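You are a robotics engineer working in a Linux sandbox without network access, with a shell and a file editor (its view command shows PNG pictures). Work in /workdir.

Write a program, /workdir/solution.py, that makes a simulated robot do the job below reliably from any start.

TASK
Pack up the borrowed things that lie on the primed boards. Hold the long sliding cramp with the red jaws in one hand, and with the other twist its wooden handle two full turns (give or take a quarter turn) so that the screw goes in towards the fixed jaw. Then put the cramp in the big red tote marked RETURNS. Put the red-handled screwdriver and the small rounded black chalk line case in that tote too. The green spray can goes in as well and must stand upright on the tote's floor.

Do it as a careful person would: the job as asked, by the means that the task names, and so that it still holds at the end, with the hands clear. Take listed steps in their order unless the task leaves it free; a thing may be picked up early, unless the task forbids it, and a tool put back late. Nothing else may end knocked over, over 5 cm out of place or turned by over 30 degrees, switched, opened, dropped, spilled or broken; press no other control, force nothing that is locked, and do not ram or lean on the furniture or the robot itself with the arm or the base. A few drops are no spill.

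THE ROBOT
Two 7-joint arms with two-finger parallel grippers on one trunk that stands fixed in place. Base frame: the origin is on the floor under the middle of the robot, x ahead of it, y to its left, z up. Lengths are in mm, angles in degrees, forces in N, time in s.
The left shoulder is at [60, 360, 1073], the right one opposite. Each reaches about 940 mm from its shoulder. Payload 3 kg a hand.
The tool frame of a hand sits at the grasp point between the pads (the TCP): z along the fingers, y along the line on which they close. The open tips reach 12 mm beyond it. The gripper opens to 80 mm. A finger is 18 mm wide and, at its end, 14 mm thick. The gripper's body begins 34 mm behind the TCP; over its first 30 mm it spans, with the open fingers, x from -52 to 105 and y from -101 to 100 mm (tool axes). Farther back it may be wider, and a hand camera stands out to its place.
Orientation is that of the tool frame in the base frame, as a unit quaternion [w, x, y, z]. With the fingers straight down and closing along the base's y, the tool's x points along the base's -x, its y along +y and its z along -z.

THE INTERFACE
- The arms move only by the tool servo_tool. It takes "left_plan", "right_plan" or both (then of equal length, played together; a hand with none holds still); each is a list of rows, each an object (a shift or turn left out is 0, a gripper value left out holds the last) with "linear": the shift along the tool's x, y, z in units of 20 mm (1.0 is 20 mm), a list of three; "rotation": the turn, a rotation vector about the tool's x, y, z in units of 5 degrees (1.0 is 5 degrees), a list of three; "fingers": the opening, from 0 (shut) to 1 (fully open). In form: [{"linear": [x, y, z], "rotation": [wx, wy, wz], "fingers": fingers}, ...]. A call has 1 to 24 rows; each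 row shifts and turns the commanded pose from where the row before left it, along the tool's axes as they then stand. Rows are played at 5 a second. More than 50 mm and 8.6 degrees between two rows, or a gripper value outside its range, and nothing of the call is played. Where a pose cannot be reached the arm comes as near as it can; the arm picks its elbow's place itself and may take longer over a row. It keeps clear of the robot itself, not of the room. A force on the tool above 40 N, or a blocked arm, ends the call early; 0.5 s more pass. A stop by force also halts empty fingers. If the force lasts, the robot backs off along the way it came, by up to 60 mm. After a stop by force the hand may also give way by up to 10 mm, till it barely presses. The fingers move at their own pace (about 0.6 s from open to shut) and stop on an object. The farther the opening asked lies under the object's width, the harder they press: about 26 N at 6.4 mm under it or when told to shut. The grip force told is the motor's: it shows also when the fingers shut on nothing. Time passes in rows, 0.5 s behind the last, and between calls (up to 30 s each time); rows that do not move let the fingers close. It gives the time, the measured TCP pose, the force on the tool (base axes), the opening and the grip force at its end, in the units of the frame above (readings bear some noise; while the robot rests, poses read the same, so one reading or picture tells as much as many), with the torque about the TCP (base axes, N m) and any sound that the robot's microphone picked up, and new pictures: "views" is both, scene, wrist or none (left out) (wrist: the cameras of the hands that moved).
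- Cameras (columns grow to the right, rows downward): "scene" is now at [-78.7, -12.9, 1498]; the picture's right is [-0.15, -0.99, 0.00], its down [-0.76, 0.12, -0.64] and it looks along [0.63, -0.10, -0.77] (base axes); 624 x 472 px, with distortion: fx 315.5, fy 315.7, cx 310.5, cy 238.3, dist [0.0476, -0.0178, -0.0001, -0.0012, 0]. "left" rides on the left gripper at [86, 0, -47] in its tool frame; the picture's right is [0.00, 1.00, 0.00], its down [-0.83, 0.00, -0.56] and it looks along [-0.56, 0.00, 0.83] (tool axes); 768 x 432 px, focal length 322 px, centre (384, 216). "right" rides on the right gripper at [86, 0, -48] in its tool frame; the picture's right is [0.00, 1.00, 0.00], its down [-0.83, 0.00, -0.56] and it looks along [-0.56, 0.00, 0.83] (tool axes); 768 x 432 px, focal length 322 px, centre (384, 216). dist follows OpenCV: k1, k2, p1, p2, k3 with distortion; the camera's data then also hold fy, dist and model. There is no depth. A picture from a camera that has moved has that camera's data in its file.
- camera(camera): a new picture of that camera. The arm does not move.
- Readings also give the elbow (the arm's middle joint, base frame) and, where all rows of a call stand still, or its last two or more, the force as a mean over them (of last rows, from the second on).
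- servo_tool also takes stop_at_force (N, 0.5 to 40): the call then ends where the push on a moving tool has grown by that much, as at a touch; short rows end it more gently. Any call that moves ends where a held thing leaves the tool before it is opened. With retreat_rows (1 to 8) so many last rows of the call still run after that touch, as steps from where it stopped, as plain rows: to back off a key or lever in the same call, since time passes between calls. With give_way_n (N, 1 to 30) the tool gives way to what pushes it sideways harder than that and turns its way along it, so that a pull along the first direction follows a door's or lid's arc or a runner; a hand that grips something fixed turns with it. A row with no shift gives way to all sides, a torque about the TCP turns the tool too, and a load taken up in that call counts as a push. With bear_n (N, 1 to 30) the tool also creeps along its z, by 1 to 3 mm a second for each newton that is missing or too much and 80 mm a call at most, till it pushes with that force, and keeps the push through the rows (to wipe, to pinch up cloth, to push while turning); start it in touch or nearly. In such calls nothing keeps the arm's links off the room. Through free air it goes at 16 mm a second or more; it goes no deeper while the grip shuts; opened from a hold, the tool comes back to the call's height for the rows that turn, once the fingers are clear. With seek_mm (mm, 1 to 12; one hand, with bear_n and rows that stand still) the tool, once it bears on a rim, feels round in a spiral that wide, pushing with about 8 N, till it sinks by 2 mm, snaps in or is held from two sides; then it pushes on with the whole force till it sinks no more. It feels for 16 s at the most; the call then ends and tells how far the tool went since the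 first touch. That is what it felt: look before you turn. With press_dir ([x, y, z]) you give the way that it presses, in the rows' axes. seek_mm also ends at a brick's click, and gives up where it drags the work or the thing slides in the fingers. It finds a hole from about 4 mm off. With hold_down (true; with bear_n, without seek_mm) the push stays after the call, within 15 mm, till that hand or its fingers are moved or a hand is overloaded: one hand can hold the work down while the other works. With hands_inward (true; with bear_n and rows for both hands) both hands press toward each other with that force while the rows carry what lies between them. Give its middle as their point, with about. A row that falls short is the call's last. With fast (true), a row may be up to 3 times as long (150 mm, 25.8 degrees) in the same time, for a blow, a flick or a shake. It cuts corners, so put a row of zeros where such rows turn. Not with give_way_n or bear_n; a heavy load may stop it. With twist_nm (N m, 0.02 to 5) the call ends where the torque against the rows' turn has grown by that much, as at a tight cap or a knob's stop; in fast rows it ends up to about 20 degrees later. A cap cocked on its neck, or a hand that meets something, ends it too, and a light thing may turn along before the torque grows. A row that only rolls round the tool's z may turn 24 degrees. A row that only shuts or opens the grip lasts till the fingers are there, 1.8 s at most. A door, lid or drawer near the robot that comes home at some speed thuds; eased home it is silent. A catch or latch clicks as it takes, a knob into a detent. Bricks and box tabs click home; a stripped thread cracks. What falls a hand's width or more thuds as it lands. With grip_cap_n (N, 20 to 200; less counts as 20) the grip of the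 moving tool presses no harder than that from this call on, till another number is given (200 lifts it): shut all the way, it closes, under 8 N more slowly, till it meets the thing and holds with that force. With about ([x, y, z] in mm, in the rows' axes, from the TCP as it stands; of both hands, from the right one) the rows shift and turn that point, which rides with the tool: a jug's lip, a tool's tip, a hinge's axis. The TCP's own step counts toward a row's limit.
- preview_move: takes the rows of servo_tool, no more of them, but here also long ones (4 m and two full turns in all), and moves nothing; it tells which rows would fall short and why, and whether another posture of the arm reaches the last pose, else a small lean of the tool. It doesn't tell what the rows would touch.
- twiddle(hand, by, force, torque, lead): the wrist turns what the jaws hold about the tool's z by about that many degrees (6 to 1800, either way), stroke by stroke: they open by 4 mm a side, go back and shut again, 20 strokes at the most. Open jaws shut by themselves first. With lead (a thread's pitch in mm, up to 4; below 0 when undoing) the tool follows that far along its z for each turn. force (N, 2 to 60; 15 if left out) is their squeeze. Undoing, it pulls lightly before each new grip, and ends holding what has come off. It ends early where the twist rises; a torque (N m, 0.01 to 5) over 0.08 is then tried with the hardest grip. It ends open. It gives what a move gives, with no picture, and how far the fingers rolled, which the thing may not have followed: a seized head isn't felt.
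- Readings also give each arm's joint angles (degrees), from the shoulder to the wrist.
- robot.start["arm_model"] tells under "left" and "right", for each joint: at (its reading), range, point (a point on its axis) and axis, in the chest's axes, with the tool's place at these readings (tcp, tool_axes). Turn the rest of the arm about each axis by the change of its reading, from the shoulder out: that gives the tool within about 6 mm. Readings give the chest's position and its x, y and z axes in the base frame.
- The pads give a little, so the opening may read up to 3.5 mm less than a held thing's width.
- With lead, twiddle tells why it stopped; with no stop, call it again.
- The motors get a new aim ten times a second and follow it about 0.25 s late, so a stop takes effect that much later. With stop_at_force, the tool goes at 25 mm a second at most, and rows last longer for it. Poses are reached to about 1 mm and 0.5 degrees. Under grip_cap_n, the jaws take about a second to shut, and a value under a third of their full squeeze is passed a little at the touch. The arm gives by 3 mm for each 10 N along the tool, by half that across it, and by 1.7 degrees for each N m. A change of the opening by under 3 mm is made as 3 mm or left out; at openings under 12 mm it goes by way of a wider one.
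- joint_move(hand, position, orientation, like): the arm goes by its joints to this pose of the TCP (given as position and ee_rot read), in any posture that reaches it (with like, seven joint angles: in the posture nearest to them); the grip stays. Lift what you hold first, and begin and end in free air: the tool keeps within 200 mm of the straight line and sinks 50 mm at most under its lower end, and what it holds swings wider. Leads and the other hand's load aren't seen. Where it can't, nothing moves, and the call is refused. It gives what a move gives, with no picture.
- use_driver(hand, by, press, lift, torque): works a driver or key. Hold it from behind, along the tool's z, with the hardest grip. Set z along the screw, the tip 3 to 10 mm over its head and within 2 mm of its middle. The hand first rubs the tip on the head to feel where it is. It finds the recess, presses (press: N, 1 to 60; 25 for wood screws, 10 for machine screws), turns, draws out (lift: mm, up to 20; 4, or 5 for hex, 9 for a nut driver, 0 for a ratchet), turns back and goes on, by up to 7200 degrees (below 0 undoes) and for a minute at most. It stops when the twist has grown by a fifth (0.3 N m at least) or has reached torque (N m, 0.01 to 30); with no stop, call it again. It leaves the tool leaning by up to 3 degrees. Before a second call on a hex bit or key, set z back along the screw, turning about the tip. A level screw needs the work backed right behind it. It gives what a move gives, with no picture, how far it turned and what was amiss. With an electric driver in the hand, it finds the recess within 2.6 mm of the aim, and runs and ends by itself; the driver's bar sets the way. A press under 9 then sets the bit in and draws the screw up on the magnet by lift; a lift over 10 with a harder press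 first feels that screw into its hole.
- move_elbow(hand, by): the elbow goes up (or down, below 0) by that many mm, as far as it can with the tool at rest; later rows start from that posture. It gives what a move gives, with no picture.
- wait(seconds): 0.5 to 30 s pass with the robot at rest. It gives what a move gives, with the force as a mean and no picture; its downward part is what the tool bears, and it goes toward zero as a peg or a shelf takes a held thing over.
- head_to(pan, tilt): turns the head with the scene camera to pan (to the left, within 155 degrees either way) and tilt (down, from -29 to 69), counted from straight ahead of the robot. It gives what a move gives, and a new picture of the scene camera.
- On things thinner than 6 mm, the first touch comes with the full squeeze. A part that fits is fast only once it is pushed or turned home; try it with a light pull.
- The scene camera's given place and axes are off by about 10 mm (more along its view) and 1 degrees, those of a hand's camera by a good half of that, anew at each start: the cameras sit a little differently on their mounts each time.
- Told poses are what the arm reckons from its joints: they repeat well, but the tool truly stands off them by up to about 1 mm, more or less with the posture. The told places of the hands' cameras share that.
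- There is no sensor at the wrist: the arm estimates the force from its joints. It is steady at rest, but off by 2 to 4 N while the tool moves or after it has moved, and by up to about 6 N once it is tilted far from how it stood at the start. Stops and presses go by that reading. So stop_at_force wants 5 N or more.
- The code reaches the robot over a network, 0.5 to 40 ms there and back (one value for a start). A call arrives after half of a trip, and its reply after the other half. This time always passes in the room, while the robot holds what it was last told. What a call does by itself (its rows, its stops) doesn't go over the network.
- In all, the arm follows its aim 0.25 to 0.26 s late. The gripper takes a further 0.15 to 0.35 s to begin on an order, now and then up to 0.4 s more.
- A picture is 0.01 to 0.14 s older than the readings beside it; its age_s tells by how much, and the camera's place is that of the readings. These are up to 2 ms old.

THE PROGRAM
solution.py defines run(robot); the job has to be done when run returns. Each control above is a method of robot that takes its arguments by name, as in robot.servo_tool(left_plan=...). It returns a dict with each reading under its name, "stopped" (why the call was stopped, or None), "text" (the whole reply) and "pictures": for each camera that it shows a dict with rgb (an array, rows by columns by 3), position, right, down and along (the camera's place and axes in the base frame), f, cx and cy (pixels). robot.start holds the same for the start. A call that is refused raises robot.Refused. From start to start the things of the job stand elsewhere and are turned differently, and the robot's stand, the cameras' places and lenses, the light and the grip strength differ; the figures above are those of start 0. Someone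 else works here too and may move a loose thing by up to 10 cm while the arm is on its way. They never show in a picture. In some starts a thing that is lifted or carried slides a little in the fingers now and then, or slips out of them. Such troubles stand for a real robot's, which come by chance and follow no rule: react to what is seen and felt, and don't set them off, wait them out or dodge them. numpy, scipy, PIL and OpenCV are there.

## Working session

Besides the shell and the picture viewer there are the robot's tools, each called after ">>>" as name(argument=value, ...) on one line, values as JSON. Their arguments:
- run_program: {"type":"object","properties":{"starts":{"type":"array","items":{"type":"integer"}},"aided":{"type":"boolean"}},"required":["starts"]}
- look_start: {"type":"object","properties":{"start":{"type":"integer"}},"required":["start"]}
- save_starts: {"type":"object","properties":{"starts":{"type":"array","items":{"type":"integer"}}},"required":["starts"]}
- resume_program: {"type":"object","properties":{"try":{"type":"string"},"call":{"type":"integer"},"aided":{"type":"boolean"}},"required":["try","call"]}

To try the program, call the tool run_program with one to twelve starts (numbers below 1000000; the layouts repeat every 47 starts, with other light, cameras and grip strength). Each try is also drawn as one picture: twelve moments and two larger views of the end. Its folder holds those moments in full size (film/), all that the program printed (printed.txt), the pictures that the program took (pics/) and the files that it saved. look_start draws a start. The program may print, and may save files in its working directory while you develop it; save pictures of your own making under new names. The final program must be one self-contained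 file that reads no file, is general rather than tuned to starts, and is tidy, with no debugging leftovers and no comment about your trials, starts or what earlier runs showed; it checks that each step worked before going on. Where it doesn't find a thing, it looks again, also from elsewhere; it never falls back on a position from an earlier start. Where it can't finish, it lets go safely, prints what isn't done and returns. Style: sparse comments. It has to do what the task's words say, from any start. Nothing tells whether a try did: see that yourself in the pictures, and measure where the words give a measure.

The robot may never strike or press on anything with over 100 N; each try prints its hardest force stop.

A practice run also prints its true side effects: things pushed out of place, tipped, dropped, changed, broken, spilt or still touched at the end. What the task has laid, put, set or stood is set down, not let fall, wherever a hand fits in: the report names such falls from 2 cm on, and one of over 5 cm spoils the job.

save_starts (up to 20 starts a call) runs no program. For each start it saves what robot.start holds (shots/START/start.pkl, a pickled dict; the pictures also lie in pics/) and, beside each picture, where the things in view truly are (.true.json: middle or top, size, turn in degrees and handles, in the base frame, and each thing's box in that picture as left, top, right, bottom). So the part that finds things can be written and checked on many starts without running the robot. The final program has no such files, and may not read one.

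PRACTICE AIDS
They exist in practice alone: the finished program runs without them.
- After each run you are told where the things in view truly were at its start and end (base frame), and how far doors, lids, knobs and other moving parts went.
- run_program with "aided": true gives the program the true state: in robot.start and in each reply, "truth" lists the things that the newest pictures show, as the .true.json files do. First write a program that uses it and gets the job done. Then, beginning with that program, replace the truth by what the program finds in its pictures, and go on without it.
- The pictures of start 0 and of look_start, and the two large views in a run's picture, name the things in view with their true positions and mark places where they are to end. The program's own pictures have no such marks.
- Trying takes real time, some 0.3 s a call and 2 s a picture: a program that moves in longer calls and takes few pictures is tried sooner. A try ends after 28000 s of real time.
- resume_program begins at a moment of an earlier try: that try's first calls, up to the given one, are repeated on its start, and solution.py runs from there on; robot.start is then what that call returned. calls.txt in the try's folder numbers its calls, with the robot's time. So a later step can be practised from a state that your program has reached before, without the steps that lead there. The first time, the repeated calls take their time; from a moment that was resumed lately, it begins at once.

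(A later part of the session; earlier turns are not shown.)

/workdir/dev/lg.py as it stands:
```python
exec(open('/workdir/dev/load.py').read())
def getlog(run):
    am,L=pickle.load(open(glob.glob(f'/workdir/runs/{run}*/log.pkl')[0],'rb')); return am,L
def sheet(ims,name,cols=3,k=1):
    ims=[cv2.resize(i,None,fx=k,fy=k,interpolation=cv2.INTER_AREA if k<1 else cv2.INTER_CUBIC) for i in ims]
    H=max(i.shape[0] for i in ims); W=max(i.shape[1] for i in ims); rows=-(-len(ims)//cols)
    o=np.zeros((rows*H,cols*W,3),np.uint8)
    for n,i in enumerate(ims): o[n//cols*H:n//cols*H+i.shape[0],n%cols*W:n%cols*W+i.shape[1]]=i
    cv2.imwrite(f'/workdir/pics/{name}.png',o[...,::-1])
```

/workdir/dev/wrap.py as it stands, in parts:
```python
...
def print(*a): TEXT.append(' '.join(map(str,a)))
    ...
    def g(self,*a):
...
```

>>> run_program(starts=[127,130,131,132,133,134,135,136,137,138,139,140], aided=true)

```text
start 127: the program ran to its end; ended at 548 s after 288 calls; force stops 0; side effects: none; picture: runs/029_start127/film.png
truly, at the start (base frame, mm): sliding cramp middle [438.0, 44.0, 823.0], turned 8.0 degrees; sliding cramp handle middle [571.0, 35.0, 823.0], turned to 0.0 degrees (shut 0.0, open 2880.0); returns tote middle [680.0, -260.0, 912.0], turned -90.0 degrees; screwdriver middle [622.0, 198.0, 825.0], turned 177.0 degrees; black chalk line middle [826.0, 134.0, 834.0], turned -6.0 degrees; primer spray can middle [719.0, 27.0, 902.0], turned 150.0 degrees; tote top [680.0, -260.0, 816.0], turned -90.0 degrees; sliding cramp jaw middle [497.0, 52.0, 823.0], slid to 0.0 (shut 0.0, open 205.0)
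truly, at the end (base frame, mm): sliding cramp middle [661.0, -262.0, 870.0], turned -144.0 degrees; sliding cramp handle middle [546.0, -310.0, 896.0], turned to 727.4 degrees (shut 0.0, open 2880.0); returns tote middle [679.0, -262.0, 912.0], turned -90.0 degrees; screwdriver middle [747.0, -315.0, 828.0], turned -145.0 degrees; black chalk line middle [720.0, -172.0, 838.0], turned -53.0 degrees; primer spray can middle [632.0, -186.0, 906.0], turned 153.0 degrees; tote top [679.0, -262.0, 816.0], turned -90.0 degrees
truly, parts that move: sliding cramp handle turns from 0 (shut) to 2880 (open) degrees: 0 at the start, 0 to 727.4 on the way, 727.4 at the end; sliding cramp jaw slides from 0 (shut) to 205 (open) mm: 0 at the start, 0 to 1.9 on the way, 1.9 at the end; sliding cramp pad slides from 0 (shut) to 16 (open) mm: 0 at the start, 0 to 4 on the way, 4 at the end
2 setbacks

start 130: the program ran to its end; ended at 415 s after 227 calls; force stops 0; side effects: none; picture: runs/029_start130/film.png
truly, at the start (base frame, mm): sliding cramp middle [353.0, 271.0, 821.0], turned 103.0 degrees; sliding cramp handle middle [351.0, 404.0, 826.0], turned to 0.0 degrees (shut 0.0, open 2880.0); returns tote middle [680.0, -110.0, 912.0], turned -90.0 degrees; screwdriver middle [522.0, 302.0, 824.0], turned 102.0 degrees; black chalk line middle [642.0, 260.0, 834.0], turned -150.0 degrees; primer spray can middle [969.0, 297.0, 902.0], turned -93.0 degrees; tote top [680.0, -110.0, 816.0], turned -90.0 degrees
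truly, at the end (base frame, mm): sliding cramp middle [660.0, -112.0, 870.0], turned -144.0 degrees; sliding cramp handle middle [544.0, -160.0, 896.0], turned to 729.6 degrees (shut 0.0, open 2880.0); returns tote middle [678.0, -112.0, 912.0], turned -90.0 degrees; screwdriver middle [645.0, -77.0, 828.0], turned -153.0 degrees; black chalk line middle [772.0, -174.0, 838.0], turned 131.0 degrees; primer spray can middle [696.0, -210.0, 906.0], turned -144.0 degrees; tote top [678.0, -112.0, 816.0], turned -90.0 degrees
truly, parts that move: sliding cramp handle turns from 0 (shut) to 2880 (open) degrees: 0 at the start, 0 to 729.6 on the way, 729.6 at the end; sliding cramp jaw slides from 0 (shut) to 205 (open) mm: -0 at the start, -0 to 1.2 on the way, 1.2 at the end; sliding cramp pad slides from 0 (shut) to 16 (open) mm: 0 at the start, 0 to 4.1 on the way, 4.1 at the end
0 setbacks

start 131: the program ran to its end; ended at 533 s after 288 calls; force stops 0; side effects: none; picture: runs/029_start131/film.png
truly, at the start (base frame, mm): sliding cramp middle [400.0, 221.0, 821.0], turned -90.0 degrees; sliding cramp handle middle [372.0, 91.0, 826.0], turned to 0.0 degrees (shut 0.0, open 2880.0); returns tote middle [680.0, -160.0, 912.0], turned -90.0 degrees; screwdriver middle [615.0, 161.0, 824.0], turned -95.0 degrees; black chalk line middle [886.0, 204.0, 834.0], turned 78.0 degrees; primer spray can middle [731.0, 291.0, 902.0], turned -174.0 degrees; tote top [680.0, -160.0, 816.0], turned -90.0 degrees
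truly, at the end (base frame, mm): sliding cramp middle [662.0, -159.0, 870.0], turned -144.0 degrees; sliding cramp handle middle [547.0, -207.0, 896.0], turned to 734.7 degrees (shut 0.0, open 2880.0); returns tote middle [680.0, -159.0, 912.0], turned -90.0 degrees; screwdriver middle [738.0, -215.0, 828.0], turned -150.0 degrees; black chalk line middle [722.0, -71.0, 838.0], turned -55.0 degrees; primer spray can middle [625.0, -71.0, 906.0], turned 149.0 degrees
truly, parts that move: sliding cramp handle turns from 0 (shut) to 2880 (open) degrees: 0 at the start, 0 to 734.9 on the way, 734.7 at the end; sliding cramp jaw slides from 0 (shut) to 205 (open) mm: -0 at the start, -0 to 1.9 on the way, 1.9 at the end; sliding cramp pad slides from 0 (shut) to 16 (open) mm: 0 at the start, 0 to 4.1 on the way, 4.1 at the end
0 setbacks

start 132: the program ran to its end; ended at 1198 s after 517 calls; force stops 0; side effects: none; picture: runs/029_start132/film.png
truly, at the start (base frame, mm): sliding cramp middle [400.0, 171.0, 821.0], turned -90.0 degrees; sliding cramp handle middle [372.0, 40.0, 826.0], turned to 0.0 degrees (shut 0.0, open 2880.0); returns tote middle [680.0, -210.0, 912.0], turned -90.0 degrees; screwdriver middle [634.0, 214.0, 825.0], turned 8.0 degrees; black chalk line middle [523.0, 109.0, 834.0], turned -83.0 degrees; primer spray can middle [969.0, 245.0, 902.0], turned -15.0 degrees; tote top [680.0, -210.0, 816.0], turned -90.0 degrees; sliding cramp jaw middle [400.0, 110.0, 823.0], slid to -0.0 (shut 0.0, open 205.0); sliding cramp pad middle [372.0, 124.0, 823.0], slid to 0.0 (shut 0.0, open 16.0)
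truly, at the end (base frame, mm): sliding cramp middle [461.0, 53.0, 823.0], turned 89.0 degrees; sliding cramp handle middle [490.0, 181.0, 823.0], turned to 368.2 degrees (shut 0.0, open 2880.0); returns tote middle [681.0, -210.0, 912.0], turned -90.0 degrees; screwdriver middle [742.0, -219.0, 828.0], turned -46.0 degrees; black chalk line middle [645.0, -253.0, 838.0], turned -54.0 degrees; primer spray can middle [587.0, -183.0, 906.0], turned -123.0 degrees; tote top [681.0, -210.0, 816.0], turned -90.0 degrees
truly, parts that move: sliding cramp handle turns from 0 (shut) to 2880 (open) degrees: 0 at the start, 0 to 368.2 on the way, 368.2 at the end; sliding cramp jaw slides from 0 (shut) to 205 (open) mm: -0 at the start, -0 to 0.3 on the way, 0.2 at the end; sliding cramp pad slides from 0 (shut) to 16 (open) mm: 0 at the start, 0 to 2 on the way, 2 at the end
7 setbacks Not done: the handle has been turned by only 361 degrees. Not done: the cramp is not packed as asked.

start 133: the program ran to its end; ended at 476 s after 258 calls; force stops 0; side effects: none; picture: runs/029_start133/film.png
truly, at the start (base frame, mm): sliding cramp middle [400.0, 171.0, 821.0], turned -90.0 degrees; sliding cramp handle middle [372.0, 41.0, 826.0], turned to 0.0 degrees (shut 0.0, open 2880.0); returns tote middle [680.0, -210.0, 912.0], turned -90.0 degrees; screwdriver middle [548.0, 90.0, 824.0], turned -53.0 degrees; black chalk line middle [718.0, 246.0, 834.0], turned -50.0 degrees; primer spray can middle [856.0, 172.0, 902.0], turned -113.0 degrees; tote top [680.0, -210.0, 816.0], turned -90.0 degrees
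truly, at the end (base frame, mm): sliding cramp middle [657.0, -207.0, 870.0], turned -144.0 degrees; sliding cramp handle middle [541.0, -256.0, 896.0], turned to 728.3 degrees (shut 0.0, open 2880.0); returns tote middle [674.0, -207.0, 912.0], turned -90.0 degrees; screwdriver middle [715.0, -276.0, 828.0], turned -154.0 degrees; black chalk line middle [669.0, -159.0, 838.0], turned -97.0 degrees; primer spray can middle [553.0, -164.0, 906.0], turned -90.0 degrees; tote top [674.0, -207.0, 816.0], turned -90.0 degrees
truly, parts that move: sliding cramp handle turns from 0 (shut) to 2880 (open) degrees: 0 at the start, 0 to 728.3 on the way, 728.3 at the end; sliding cramp jaw slides from 0 (shut) to 205 (open) mm: -0 at the start, -0 to 1.5 on the way, 1.5 at the end; sliding cramp pad slides from 0 (shut) to 16 (open) mm: 0 at the start, 0 to 4 on the way, 4 at the end
1 setbacks

start 134: the program ran to its end; ended at 462 s after 257 calls; force stops 0; side effects: none; picture: runs/029_start134/film.png
truly, at the start (base frame, mm): sliding cramp middle [450.0, 171.0, 821.0], turned -90.0 degrees; sliding cramp handle middle [422.0, 41.0, 826.0], turned to 0.0 degrees (shut 0.0, open 2880.0); returns tote middle [730.0, -210.0, 912.0], turned -90.0 degrees; screwdriver middle [590.0, 203.0, 824.0], turned -109.0 degrees; black chalk line middle [739.0, 128.0, 834.0], turned -4.0 degrees; primer spray can middle [900.0, 167.0, 902.0], turned 112.0 degrees; tote top [730.0, -210.0, 816.0], turned -90.0 degrees
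truly, at the end (base frame, mm): sliding cramp middle [750.0, -209.0, 870.0], turned 36.0 degrees; sliding cramp handle middle [866.0, -160.0, 896.0], turned to 725.0 degrees (shut 0.0, open 2880.0); returns tote middle [733.0, -209.0, 912.0], turned -90.0 degrees; screwdriver middle [786.0, -249.0, 828.0], turned 11.0 degrees; black chalk line middle [623.0, -123.0, 838.0], turned 136.0 degrees; primer spray can middle [667.0, -180.0, 906.0], turned 93.0 degrees; tote top [733.0, -209.0, 816.0], turned -90.0 degrees
truly, parts that move: sliding cramp handle turns from 0 (shut) to 2880 (open) degrees: 0 at the start, 0 to 725.3 on the way, 725 at the end; sliding cramp jaw slides from 0 (shut) to 205 (open) mm: -0 at the start, -0 to 1.3 on the way, 1.3 at the end; sliding cramp pad slides from 0 (shut) to 16 (open) mm: 0 at the start, 0 to 4 on the way, 4 at the end
1 setbacks

start 135: the program ran to its end; ended at 409 s after 217 calls; force stops 0; side effects: none; picture: runs/029_start135/film.png
truly, at the start (base frame, mm): sliding cramp middle [400.0, 221.0, 821.0], turned -90.0 degrees; sliding cramp handle middle [372.0, 90.0, 826.0], turned to 0.0 degrees (shut 0.0, open 2880.0); returns tote middle [680.0, -160.0, 912.0], turned -90.0 degrees; screwdriver middle [737.0, 264.0, 825.0], turned 24.0 degrees; black chalk line middle [701.0, 143.0, 834.0], turned 90.0 degrees; primer spray can middle [938.0, 106.0, 902.0], turned -90.0 degrees; tote top [680.0, -160.0, 816.0], turned -90.0 degrees
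truly, at the end (base frame, mm): sliding cramp middle [663.0, -161.0, 870.0], turned -144.0 degrees; sliding cramp handle middle [548.0, -210.0, 896.0], turned to 712.0 degrees (shut 0.0, open 2880.0); returns tote middle [681.0, -161.0, 912.0], turned -90.0 degrees; screwdriver middle [625.0, -129.0, 828.0], turned -160.0 degrees; black chalk line middle [768.0, -233.0, 838.0], turned 48.0 degrees; primer spray can middle [677.0, -261.0, 906.0], turned -114.0 degrees
truly, parts that move: sliding cramp handle turns from 0 (shut) to 2880 (open) degrees: 0 at the start, 0 to 712 on the way, 712 at the end; sliding cramp pad slides from 0 (shut) to 16 (open) mm: 0 at the start, 0 to 4 on the way, 4 at the end; sliding cramp jaw slides from 0 (shut) to 205 (open) mm: -0 at the start, -0 to 1.8 on the way, 1.8 at the end
0 setbacks

start 136: the program ran to its end; ended at 382 s after 209 calls; force stops 0; side effects: none; picture: runs/029_start136/film.png
truly, at the start (base frame, mm): sliding cramp middle [400.0, 171.0, 821.0], turned -90.0 degrees; sliding cramp handle middle [372.0, 41.0, 826.0], turned to 0.0 degrees (shut 0.0, open 2880.0); returns tote middle [680.0, -210.0, 912.0], turned -90.0 degrees; screwdriver middle [533.0, 201.0, 824.0], turned 87.0 degrees; black chalk line middle [695.0, 191.0, 834.0], turned 9.0 degrees; primer spray can middle [961.0, 227.0, 902.0], turned -115.0 degrees; tote top [680.0, -210.0, 816.0], turned -90.0 degrees
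truly, at the end (base frame, mm): sliding cramp middle [662.0, -210.0, 870.0], turned -144.0 degrees; sliding cramp handle middle [546.0, -259.0, 896.0], turned to 702.5 degrees (shut 0.0, open 2880.0); returns tote middle [679.0, -210.0, 912.0], turned -90.0 degrees; screwdriver middle [704.0, -285.0, 828.0], turned -151.0 degrees; black chalk line middle [727.0, -114.0, 838.0], turned 121.0 degrees; primer spray can middle [674.0, -161.0, 906.0], turned -108.0 degrees; tote top [679.0, -210.0, 816.0], turned -90.0 degrees
truly, parts that move: sliding cramp handle turns from 0 (shut) to 2880 (open) degrees: 0 at the start, 0 to 702.6 on the way, 702.5 at the end; sliding cramp jaw slides from 0 (shut) to 205 (open) mm: -0 at the start, -0 to 1.3 on the way, 1.3 at the end; sliding cramp pad slides from 0 (shut) to 16 (open) mm: 0 at the start, 0 to 3.9 on the way, 3.9 at the end
0 setbacks

start 137: the program ran to its end; ended at 444 s after 234 calls; force stops 0; side effects: none; picture: runs/029_start137/film.png
truly, at the start (base frame, mm): sliding cramp middle [400.0, 171.0, 821.0], turned -90.0 degrees; sliding cramp handle middle [372.0, 40.0, 826.0], turned to 0.0 degrees (shut 0.0, open 2880.0); returns tote middle [680.0, -210.0, 912.0], turned -90.0 degrees; screwdriver middle [580.0, 153.0, 824.0], turned -82.0 degrees; black chalk line middle [644.0, 114.0, 834.0], turned 92.0 degrees; primer spray can middle [880.0, 53.0, 902.0], turned 17.0 degrees; tote top [680.0, -210.0, 816.0], turned -90.0 degrees
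truly, at the end (base frame, mm): sliding cramp middle [661.0, -211.0, 870.0], turned -144.0 degrees; sliding cramp handle middle [545.0, -260.0, 896.0], turned to 727.3 degrees (shut 0.0, open 2880.0); returns tote middle [679.0, -211.0, 912.0], turned -90.0 degrees; screwdriver middle [726.0, -282.0, 828.0], turned -150.0 degrees; black chalk line middle [738.0, -115.0, 836.0], turned 111.0 degrees; primer spray can middle [667.0, -179.0, 906.0], turned -3.0 degrees; tote top [679.0, -211.0, 816.0], turned -90.0 degrees
truly, parts that move: sliding cramp handle turns from 0 (shut) to 2880 (open) degrees: 0 at the start, 0 to 727.4 on the way, 727.3 at the end; sliding cramp jaw slides from 0 (shut) to 205 (open) mm: -0 at the start, -0 to 1.4 on the way, 1.4 at the end; sliding cramp pad slides from 0 (shut) to 16 (open) mm: 0 at the start, 0 to 4 on the way, 4 at the end
1 setbacks

start 138: the program ran to its end; ended at 508 s after 276 calls; force stops 0; side effects: none; picture: runs/029_start138/film.png
truly, at the start (base frame, mm): sliding cramp middle [377.0, 129.0, 821.0], turned -64.0 degrees; sliding cramp handle middle [409.0, -1.0, 826.0], turned to 0.0 degrees (shut 0.0, open 2880.0); returns tote middle [730.0, -260.0, 912.0], turned -90.0 degrees; screwdriver middle [587.0, 157.0, 824.0], turned -71.0 degrees; black chalk line middle [756.0, 81.0, 834.0], turned 139.0 degrees; primer spray can middle [910.0, 225.0, 902.0], turned -80.0 degrees; tote top [730.0, -260.0, 816.0], turned -90.0 degrees
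truly, at the end (base frame, mm): sliding cramp middle [752.0, -258.0, 870.0], turned 36.0 degrees; sliding cramp handle middle [868.0, -210.0, 896.0], turned to 722.3 degrees (shut 0.0, open 2880.0); returns tote middle [734.0, -258.0, 912.0], turned -90.0 degrees; screwdriver middle [826.0, -304.0, 828.0], turned 56.0 degrees; black chalk line middle [632.0, -179.0, 838.0], turned -42.0 degrees; primer spray can middle [697.0, -215.0, 906.0], turned -100.0 degrees; tote top [734.0, -258.0, 816.0], turned -90.0 degrees
truly, parts that move: sliding cramp handle turns from 0 (shut) to 2880 (open) degrees: 0 at the start, 0 to 722.3 on the way, 722.3 at the end; sliding cramp jaw slides from 0 (shut) to 205 (open) mm: -0 at the start, -0 to 1.3 on the way, 1.3 at the end; sliding cramp pad slides from 0 (shut) to 16 (open) mm: 0 at the start, 0 to 4 on the way, 4 at the end
1 setbacks

start 139: the program ran to its end; ended at 374 s after 205 calls; force stops 0; side effects: none; picture: runs/029_start139/film.png
truly, at the start (base frame, mm): sliding cramp middle [400.0, 171.0, 821.0], turned -90.0 degrees; sliding cramp handle middle [372.0, 41.0, 826.0], turned to 0.0 degrees (shut 0.0, open 2880.0); returns tote middle [680.0, -210.0, 912.0], turned -90.0 degrees; screwdriver middle [598.0, 233.0, 824.0], turned 143.0 degrees; black chalk line middle [645.0, 95.0, 834.0], turned 166.0 degrees; primer spray can middle [806.0, 238.0, 902.0], turned -10.0 degrees; tote top [680.0, -210.0, 816.0], turned -90.0 degrees
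truly, at the end (base frame, mm): sliding cramp middle [661.0, -210.0, 870.0], turned -144.0 degrees; sliding cramp handle middle [545.0, -259.0, 896.0], turned to 737.0 degrees (shut 0.0, open 2880.0); returns tote middle [679.0, -210.0, 912.0], turned -90.0 degrees; screwdriver middle [716.0, -280.0, 828.0], turned -153.0 degrees; black chalk line middle [725.0, -122.0, 838.0], turned 126.0 degrees; primer spray can middle [617.0, -118.0, 906.0], turned -17.0 degrees; tote top [679.0, -210.0, 816.0], turned -90.0 degrees
truly, parts that move: sliding cramp handle turns from 0 (shut) to 2880 (open) degrees: 0 at the start, 0 to 737 on the way, 737 at the end; sliding cramp jaw slides from 0 (shut) to 205 (open) mm: -0 at the start, -0 to 1.4 on the way, 1.4 at the end; sliding cramp pad slides from 0 (shut) to 16 (open) mm: 0 at the start, 0 to 4.1 on the way, 4.1 at the end
0 setbacks

start 140: the program ran to its end; ended at 465 s after 237 calls; force stops 0; side effects: none; picture: runs/029_start140/film.png
truly, at the start (base frame, mm): sliding cramp middle [400.0, 171.0, 821.0], turned -90.0 degrees; sliding cramp handle middle [372.0, 40.0, 826.0], turned to 0.0 degrees (shut 0.0, open 2880.0); returns tote middle [680.0, -210.0, 912.0], turned -90.0 degrees; screwdriver middle [608.0, 146.0, 824.0], turned -14.0 degrees; black chalk line middle [483.0, 47.0, 834.0], turned 90.0 degrees; primer spray can middle [859.0, 130.0, 902.0], turned 148.0 degrees; tote top [680.0, -210.0, 816.0], turned -90.0 degrees
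truly, at the end (base frame, mm): sliding cramp middle [662.0, -214.0, 871.0], turned -144.0 degrees; sliding cramp handle middle [547.0, -264.0, 897.0], turned to 702.4 degrees (shut 0.0, open 2880.0); returns tote middle [679.0, -214.0, 912.0], turned -89.0 degrees; screwdriver middle [721.0, -284.0, 828.0], turned -152.0 degrees; black chalk line middle [708.0, -121.0, 838.0], turned 117.0 degrees; primer spray can middle [648.0, -157.0, 906.0], turned 96.0 degrees; tote top [679.0, -214.0, 816.0], turned -89.0 degrees
truly, parts that move: sliding cramp handle turns from 0 (shut) to 2880 (open) degrees: 0 at the start, 0 to 702.4 on the way, 702.4 at the end; sliding cramp jaw slides from 0 (shut) to 205 (open) mm: -0 at the start, -0 to 1.7 on the way, 1.7 at the end; sliding cramp pad slides from 0 (shut) to 16 (open) mm: 0 at the start, 0 to 3.9 on the way, 3.9 at the end
0 setbacks
```

```bash
cd /workdir; cut -c1-170 runs/029_start132/log.txt | head -90; grep -h Setback runs/029_*/log.txt | sort | uniq -c
```

```text
26 survey [1 -1 -0] [1 -1 -0]t2 [1 -0 -0] [1 -1 0] [1 -0 0]
26 pick left cramp 1.4 [0.0 -0.3 -1.0]
   #9 cramp s1.0 m0.61 d[0 1 1 -0 -0 0] e[2 -1 1]t2
   #10 cramp s0.8 m0.63 d[0 0 -1 -0 0 -0] e[2 -1 -0]t2
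55 pick right cramp 3.6 [-0.0 0.2 -1.0]
   #12 cramp s0.3 m0.81 d[-2 -1 0 -0 0 -0] e[-0 1 3]t3
   #13 cramp s0.3 m0.73 d[0 0 0 0 0 0] e[-1 1 3]t3
86 twist
   #16 cramp s1.6 m0.65 d[-6 0 -9 1 2 0] e[2 -2 0]t54
143 servo_tool stopped in row 4 (right hand): the held thing left the tool; the commanded pose is now the measured 
Setback: the cramp slipped out of the fingers.
308 survey [0 -0 0] NONE [0 -0 0]t23 [1 -0 -0] [2 0 -0]
Setback: the cramp is not to be seen.
483 survey [-0 -1 0] NONE [0 -1 0]t23 [1 -0 -0] [1 -0 0]
Setback: the cramp is not to be seen.
655 survey [-0 -1 0] NONE [0 -1 1]t23 [0 -1 -0] [1 -0 -0]
Setback: the cramp is not to be seen.
828 survey [0 -0 0] NONE [1 -1 0]t23 [1 -0 -1] [1 -0 0]
Setback: the cramp is not to be seen.
883 survey [-0 -0 0] NONE [0 -1 1]t23 [1 -1 0] [1 -1 0]
883 pick right screwdriver 1.9 [0.0 0.0 -1.0]
   #99 screw s1.0 m0.79 d[-1 0 -0 0 -0 -0] e[-1 -0 1]t23
   #100 screw s0.9 m0.77 d[-0 0 -0 -0 -0 0] e[-1 -0 0]t23
910 put right 6.5 [702 -180 829]
   #102 screw s0.7 m0.87 d[0 0 -0 -0 1 -0] e[-0 -1 1]t22
   touch [704 -178 829]
   #103 screw s1.0 m0.91 d[1 -0 -1 -0 -1 -0] e[-1 -1 0]t23
944 pick right chalk line 1.9 [0.0 -0.3 -1.0]
   #105 chalk s1.0 m0.98 d[-1 -2 -0 0 0 -0] e[-1 0 -0]
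   touch [521 130 906]
   #106 chalk s1.0 m0.98 d[0 -0 -0 0 0 0] e[-1 0 -1]
   touch [520 130 905]
Setback: the fingers did not get hold of the chalk line.
992 survey [-0 -0 0] [1 -0 -1]t34 [1 -0 0] [1 -0 -0]
992 pick right chalk line 0.3 [-0.3 -0.0 -1.0]
   #113 chalk s0.8 m0.87 d[-1 -0 -0 0 -0 -0] e[1 0 -0]
   #114 chalk s0.7 m0.95 d[-0 -0 -0 -0 0 -1] e[1 1 -0]
1019 put right 5.2 [630 -237 832]
1023 joint_move stopped (right hand): the held thing left the tool; the commanded pose is now the measured one
Setback: the chalk line slipped out of the fingers.
1056 survey [0 -0 1] [1 -1 0] [1 -0 1] [1 -1 0]
1056 pick right chalk line 0.6 [-0.3 -0.0 -1.0]
   #121 chalk s1.0 m0.73 d[-1 -1 -0 0 0 -1] e[-0 1 0]
   #122 chalk s1.0 m0.68 d[0 0 -0 -0 0 -1] e[0 1 0]
1081 put right 5.4 [644 -252 833]
   #124 chalk s1.2 m0.82 d[-1 -1 -1 -0 -1 1] e[-1 0 -2]
   touch [646 -254 833]
   #125 chalk s1.0 m0.96 d[-0 3 -5 7 -0 0] e[1 1 -6]
1114 pick left spray can 0.9 [0.8 -0.1 -0.6]
   #127 spray s1.0 m0.81 d[0 -3 -0 0 0 -0] e[0 -3 -0]
   #128 spray s1.0 m0.84 d[0 1 0 0 0 0] e[1 -2 0]
1129 put left 3.6 [587 -182 980]
   #130 tote UNSEEN s0.0 m0.00 d[0 0 0 -0 -0 -0] e[0 -1 1]
   #130 spray s1.5 m0.61 d[-1 -0 1 0 -0 -0] e[0 0 1]
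   touch [586 -186 980]
   #131 spray UNSEEN s0.0 m0.00 d[0 0 0 0 0 -0] e[-1 -1 2]
1198 survey [0 -1 0] [0 -1 -1]
Not done: the handle has been turned by only 361 degrees.
Not done: the cramp is not packed as asked.
1198 end; real 3190 cpu 426
      2 Setback: the chalk line is no longer where it was.
      2 Setback: the chalk line slipped out of the fingers.
      4 Setback: the cramp is not to be seen.
      1 Setback: the cramp slipped out of the fingers.
      1 Setback: the fingers did not get hold of the chalk line.
      1 Setback: the fingers did not get hold of the cramp.
      2 Setback: the screwdriver met something on its way down.
```

View /workdir/runs/029_start132/film.png

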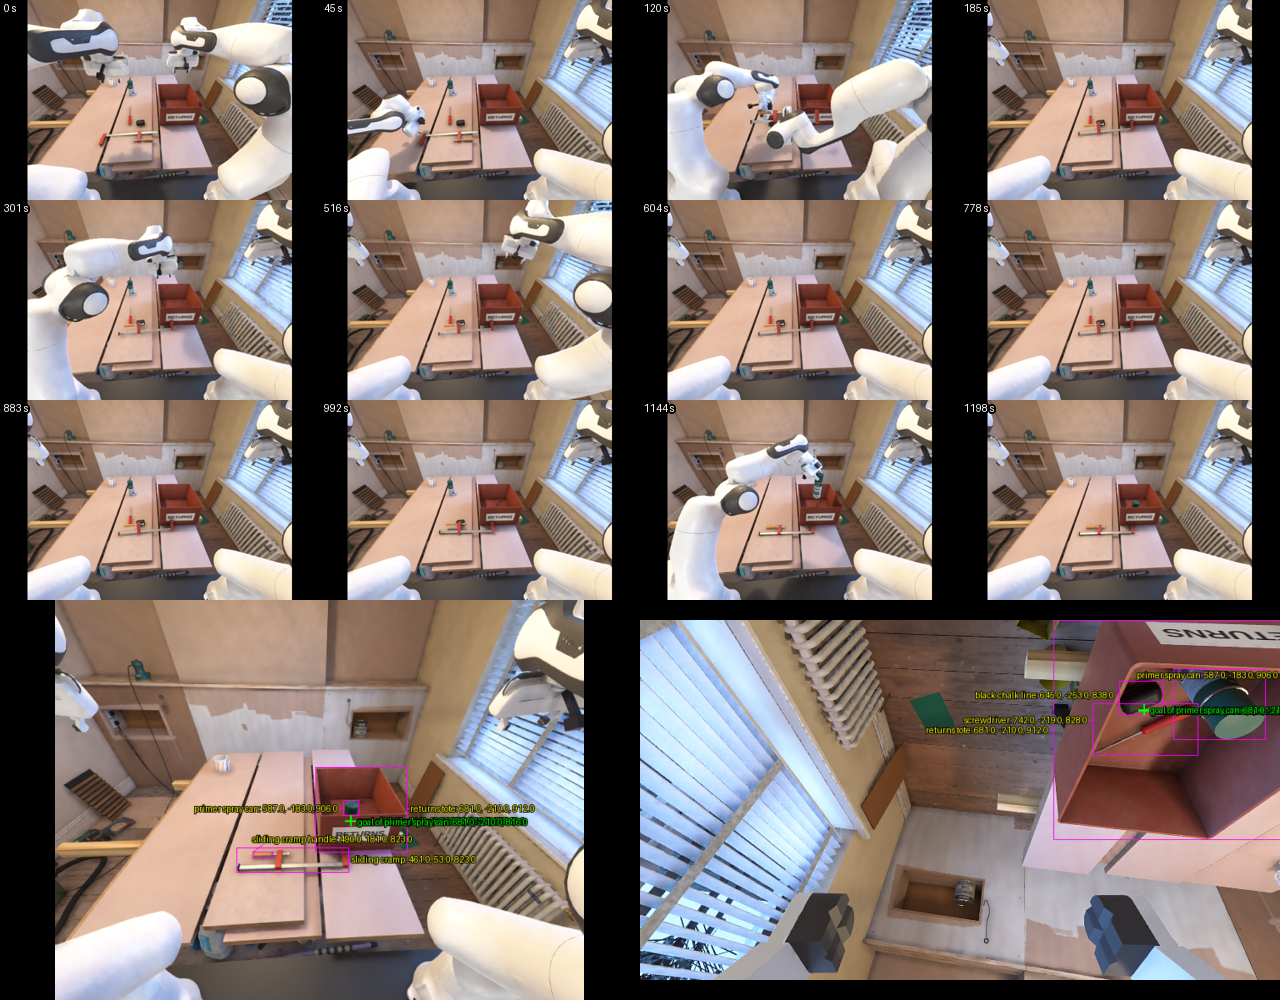

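```bash
cd /workdir; cat dev/show.py; python dev/show.py 029_start132 3 17 18 19 20 21 22
```

```text
exec(open('/workdir/dev/vis.py').read())
L=log(sys.argv[1]); ims=[]
for i in map(int,sys.argv[3:]):
    l=L[i]; j,N=restore(l); v=viewof(j,l); j.follow_hands(); ims.append(draw(v,list(N.values()),None,2)); print(i,l['cam'],l['tag'],l['state']['t'],l['state']['right_width'],l['state']['left_width'])
sheet(ims,'f',int(sys.argv[2]),min(1,1.25/int(sys.argv[2])))
17 right survey 164.8 80.0 80.0
18 right survey 169.4 80.0 80.0
19 left survey 176.6 80.0 80.0
20 left survey 180.1 80.0 80.0
21 scene survey 184.8 80.0 80.0
22 right survey 196.0 80.0 80.0
```

View /workdir/pics/f.png

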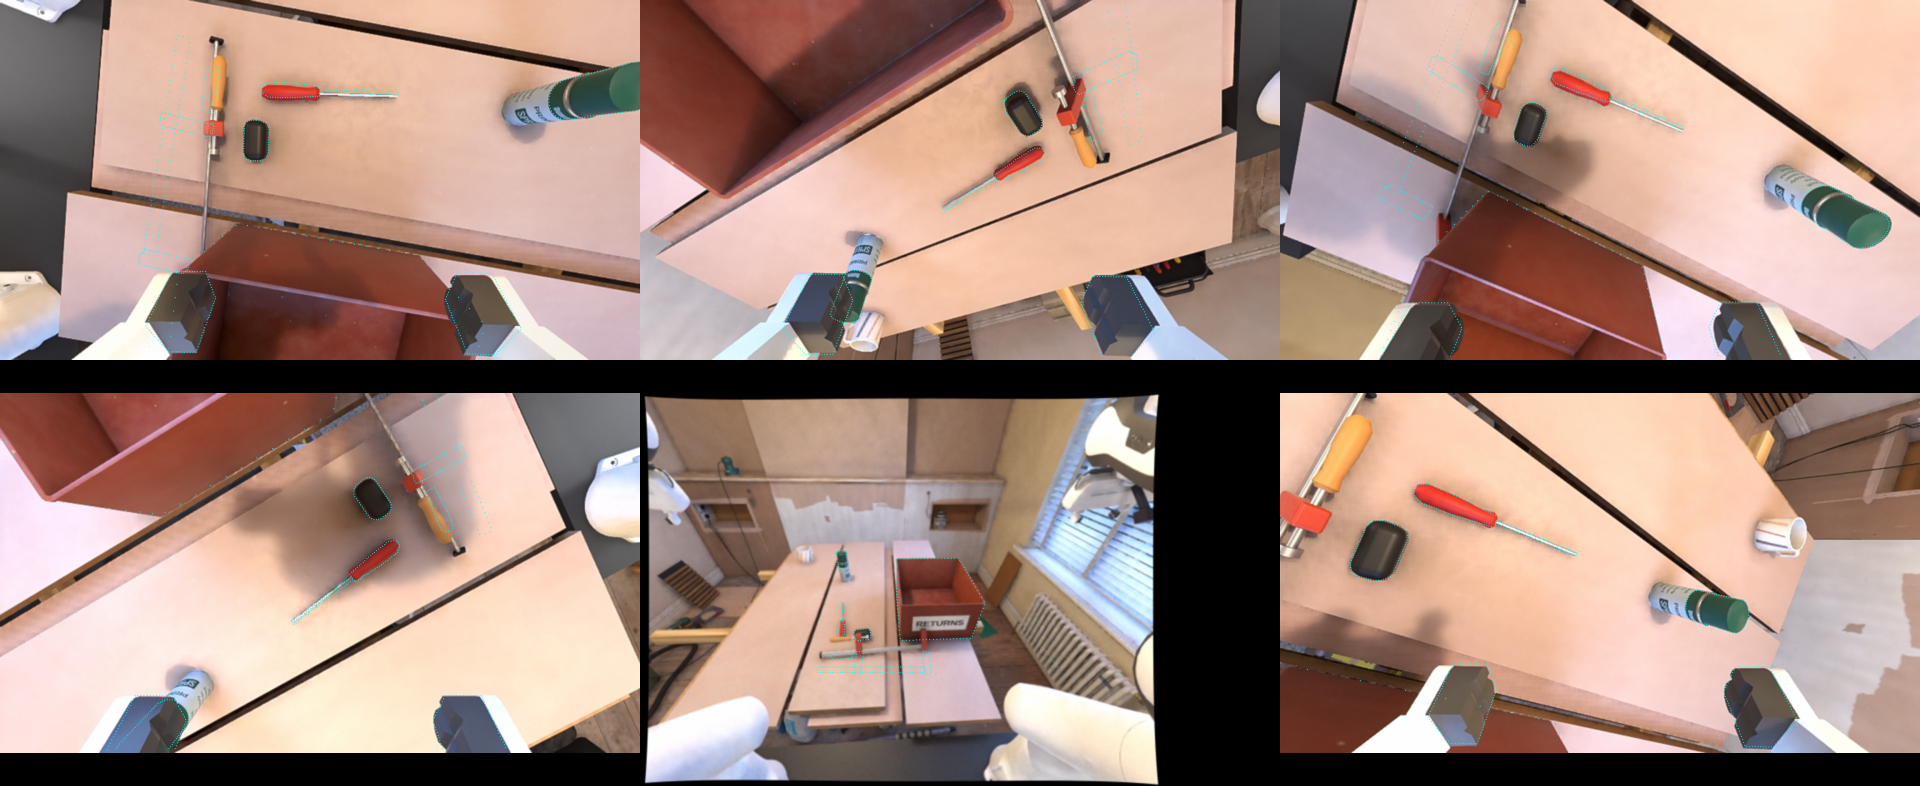

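```bash
cd /workdir; cat dev/vis.py; grep -h -A0 "turned [0-9]" runs/02[5-9]_*/log.txt | awk '{print $(NF)}' | sort | uniq -c; for d in runs/02[0-9]_*; do grep -A3 " twist$" $d/log.txt | grep -q slipped && { echo $d; grep -A3 " twist$" $d/log.txt | cut -c1-120; }; done
```

```text
exec(open('/workdir/dev/lg.py').read())
class FakeRobot:
    class Refused(Exception): pass
    def __init__(s,st): s.start=st
def world(st):
    rig=Rig(FakeRobot(st)); things=[Tote(),Cramp(),Screwdriver(),ChalkLine(),Can()]
    return rig,things,Eyes(rig,things)
def draw(view,things,poses=None,k=1):
    im=cv2.resize((view.rgb-6).clip(0,255).astype(np.uint8),None,fx=k,fy=k,interpolation=cv2.INTER_CUBIC); eye=view.eye()
    L=[(t.marked,(poses or {}).get(t,t.pose)) for t in things]
    if view.fingers is not None: L.append((PADS,view.fingers))
    for parts,P in L:
        if P is None: continue
        for part in parts:
            pts,n=view.outline(part,P,eye)
            if not len(pts): continue
            px,ok=view.project(carried(P,pts))
            for u in px[ok]: cv2.circle(im,tuple(np.round((u+.5)*k-.5).astype(int)),0 if k<2 else 1,(0,255,255),-1)
    return im
def err(t,P,T):
    d=(P[:3,3]-T[:3,3]); a=np.degrees(np.arctan2(P[1,0],P[0,0])-np.arctan2(T[1,0],T[0,0]))
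    m={'tote':180,'chalk line':180,'spray can':1e-9}.get(t.name,360)
    return np.r_[d,(a+m/2)%m-m/2]
def truth_of(st):
    T=st['truth']; T=T['things'] if isinstance(T,dict) else T
    return true_poses(T)
def runs(pat): return [(r.split('/')[-1],int(r.split('start')[-1])) for r in sorted(glob.glob(f'/workdir/runs/{pat}*'))]
def getlog(run): return pickle.load(open(f'/workdir/runs/{run}/log.pkl','rb')) if 'start' in run else pickle.load(open(glob.glob(f'/workdir/runs/{run}*/log.pkl')[0],'rb'))
def fmt(e): return '['+' '.join(f'{v:.1f}' for v in e)+']'

def log(run):
    am,L=pickle.load(open(glob.glob(f'/workdir/runs/{run}*/log.pkl')[0],'rb'))
    for l in L:
        p=l['state']['pictures'][l['cam']]
        if p['rgb'].ndim<3: p['rgb']=cv2.imdecode(p['rgb'],1)
        l['state']['arm_model']=am
    return L
def tr(l,name):
    T=l['state'].get('truth') or []; T=T['things'] if isinstance(T,dict) else T
    return next((t for t in T if NAMES.get(t['name'],t['name'])==name and 'centre' in t),None)
def restore(l):
    """A Job in the state of that log entry."""
    j=Job(FakeRobot(l['state'])); N={t.name:t for t in j.eyes.things}
    for n,t in N.items(): t.pose=l['poses'][n]
    for n,c in j.eyes.cameras.items(): c.pose,c.white=l['cams'][n]
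    j.eyes.covariance=l['cov'].copy(); j.packed=[N[n] for n in l['packed']]
    W={'cramp':18,'screwdriver':25,'chalk line':40,'spray can':56}
    j.held={h:g and Grip(N[g[0]],g[1],W[g[0]]) for h,g in l['held'].items()}
    j.places=[t.pose[:2,3] for t in j.items if t.pose is not None and t not in j.packed]; j.in_doubt=False
    return j,N
def viewof(j,l):
    j.rig.state.update(l['state']); j.rig.call=lambda *a,**k:None; return j.eyes.view(l['cam'])
def rgb(l): return l['state']['pictures'][l['cam']]['rgb']
     27 --
      4 -0]
      6 -1]
      3 -2]
      2 -3]
      2 -4]
      2 -6]
      1 -9]
      3 0]
      2 2]
      2 3]
      1 8]
runs/022_start111
73 twist
   #13 cramp s1.6 m0.61 d[-3 -1 -7 2 -2 0] e[1 0 -0]t21
136 servo_tool stopped in row 11 (right hand): the held thing left the tool; the commanded pose is now the measured
Setback: a stroke at the handle went amiss.
--
152 twist
Setback: the cramp slipped out of the fingers.
305 survey [1 -0 0] NONE [1 1 -0]t23 [2 1 -0] [1 1 0]
305 pick left screwdriver 1.7 [0.0 0.0 -1.0]
runs/029_start132
86 twist
   #16 cramp s1.6 m0.65 d[-6 0 -9 1 2 0] e[2 -2 0]t54
143 servo_tool stopped in row 4 (right hand): the held thing left the tool; the commanded pose is now the measured 
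Setback: the cramp slipped out of the fingers.grep: runs/020_start70/log.txt: No such file or directory
grep: runs/023_start111/log.txt: No such file or directory
grep: runs/024_start20/log.txt: No such file or directory
```

```bash
cd /workdir; cat > /tmp/g1.py <<'E'
import pickle,glob,re,numpy as np
rows=[]
for d in sorted(glob.glob('runs/02[2-9]_*')):
    try: am,L=pickle.load(open(d+'/log.pkl','rb')); txt=open(d+'/log.txt').read().split('\n')
    except Exception: continue
    for i,l in enumerate(txt):
        if l.endswith(' twist') and i+1<len(txt):
            m=re.match(r'\s+#(\d+) cramp .* d\[(.*?)\]',txt[i+1])
            if not m: continue
            k=int(m[1]); g=L[k]['held']['right'][1]; face=-np.sign(g[2,2]); dz=float(m[2].split()[2])
            after=next((t for t in txt[i+2:i+6] if 'turned' in t or 'Setback' in t),'')
            rows.append((round((g[2,3]-dz)*face),d[5:],round(g[2,3]*face),m[2],after.strip()[:60]))
for r in sorted(rows)[::-1][:45]: print(*r)
print(len(rows))
E
python /tmp/g1.py
```

```text
13 022_start111 6 -3 -1 -7 2 -2 0 Setback: a stroke at the handle went amiss.
8 029_start138 1 -0 1 -7 0 -0 0 turned 720 722.3 grip [-32 29 8]
8 022_start75 7 -1 1 -1 1 -0 0 turned 720 723.6 grip [-29 30 8]
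5 029_start132 -4 -6 0 -9 1 2 0 Setback: the cramp slipped out of the fingers.
3 022_start47 3 1 -1 0 -0 0 0 turned 720 705.5 grip [-36 30 4]
2 022_start103 -4 -5 -1 -6 1 -1 -0 turned 720 726.4 grip [-31 30 3]
1 029_start140 -4 -1 1 -5 1 -0 0 turned 720 702.4 grip [-34 29 2]
1 028_start123 -4 1 1 -5 2 -1 -0 turned 720 714.9 grip [-37 28 3]
1 022_start72 -3 3 0 -4 0 1 0 turned 720 727.4 grip [-39 31 1]
1 022_start107 -3 2 1 -4 2 0 0 turned 720 723.4 grip [-38 29 -1]
0 029_start139 -3 -0 1 -3 -0 -1 -0 turned 720 737.0 grip [-36 29 3]
0 029_start136 -4 0 -1 -4 1 -0 -0 turned 719 702.5 grip [-36 31 0]
0 029_start135 -4 -2 1 -4 2 -5 -0 turned 720 712.0 grip [-33 30 2]
0 028_start130 -3 1 1 -3 1 0 0 turned 720 723.9 grip [-36 30 0]
0 028_start125 -4 1 -1 -4 1 -0 -0 turned 720 713.6 grip [-37 31 0]
0 028_start120 -4 -1 0 -4 1 -0 0 turned 720 725.5 grip [-35 27 -0]
0 025_start67 -4 -2 1 -4 1 -0 0 turned 720 712.5 grip [-33 29 -0]
0 022_start95 -4 -2 -2 -4 1 -0 1 turned 720 704.0 grip [-35 30 -0]
-1 029_start137 -4 -0 -1 -3 1 -0 0 turned 720 727.3 grip [-36 30 -1]
-1 029_start134 -4 2 0 -3 1 -0 -0 turned 720 725.0 grip [-39 31 -1]
-1 029_start131 -5 -0 0 -4 1 0 -0 turned 720 734.7 grip [-37 29 -1]
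-1 029_start130 -4 1 1 -3 1 -0 -0 turned 720 729.6 grip [-38 29 -1]
-1 028_start126 -4 -2 -0 -3 1 -1 -0 turned 720 701.4 grip [-34 29 -0]
-1 025_start99 -4 1 1 -3 1 -0 0 turned 720 703.5 grip [-36 29 -1]
-1 022_start99 -4 0 2 -3 0 -0 1 turned 720 729.6 grip [-37 29 -2]
-1 022_start113 -4 0 -0 -3 1 -0 0 turned 720 722.8 grip [-36 30 -1]
-2 028_start128 -4 -5 2 -2 0 1 -0 turned 720 722.1 grip [-31 28 -2]
-2 028_start124 -5 0 0 -3 1 0 -0 turned 720 724.4 grip [-37 30 -2]
-2 025_start59 -4 -3 -0 -2 -1 1 0 turned 720 712.2 grip [-34 30 -0]
-2 025_start58 -4 -1 -1 -2 1 1 -0 turned 720 737.3 grip [-35 30 -2]
-3 028_start121 -4 1 2 -1 2 -1 -0 turned 720 725.9 grip [-37 29 -3]
-3 025_start111 -5 -1 -1 -2 0 1 0 turned 720 728.4 grip [-36 31 -3]
-3 022_start84 -3 -1 -0 -0 0 -0 0 turned 720 702.1 grip [-37 31 -2]
-4 029_start127 -3 1 1 1 1 -1 0 turned 720 727.4 grip [-37 29 -4]
-4 028_start129 -4 -5 2 0 1 1 0 turned 720 736.9 grip [-28 31 -6]
-4 022_start97 -4 1 1 -0 1 -1 0 turned 720 722.3 grip [-37 30 -4]
-4 022_start77 -5 -1 -1 -1 1 1 -0 turned 720 728.5 grip [-35 31 -4]
-5 028_start122 -4 1 -2 1 -0 3 0 turned 720 704.9 grip [-36 32 -6]
-5 028_start114 -6 -2 -0 -1 0 0 1 turned 720 726.7 grip [-32 29 -4]
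-6 025_start47 -4 -3 1 2 1 3 0 turned 720 722.4 grip [-32 30 -9]
40
```

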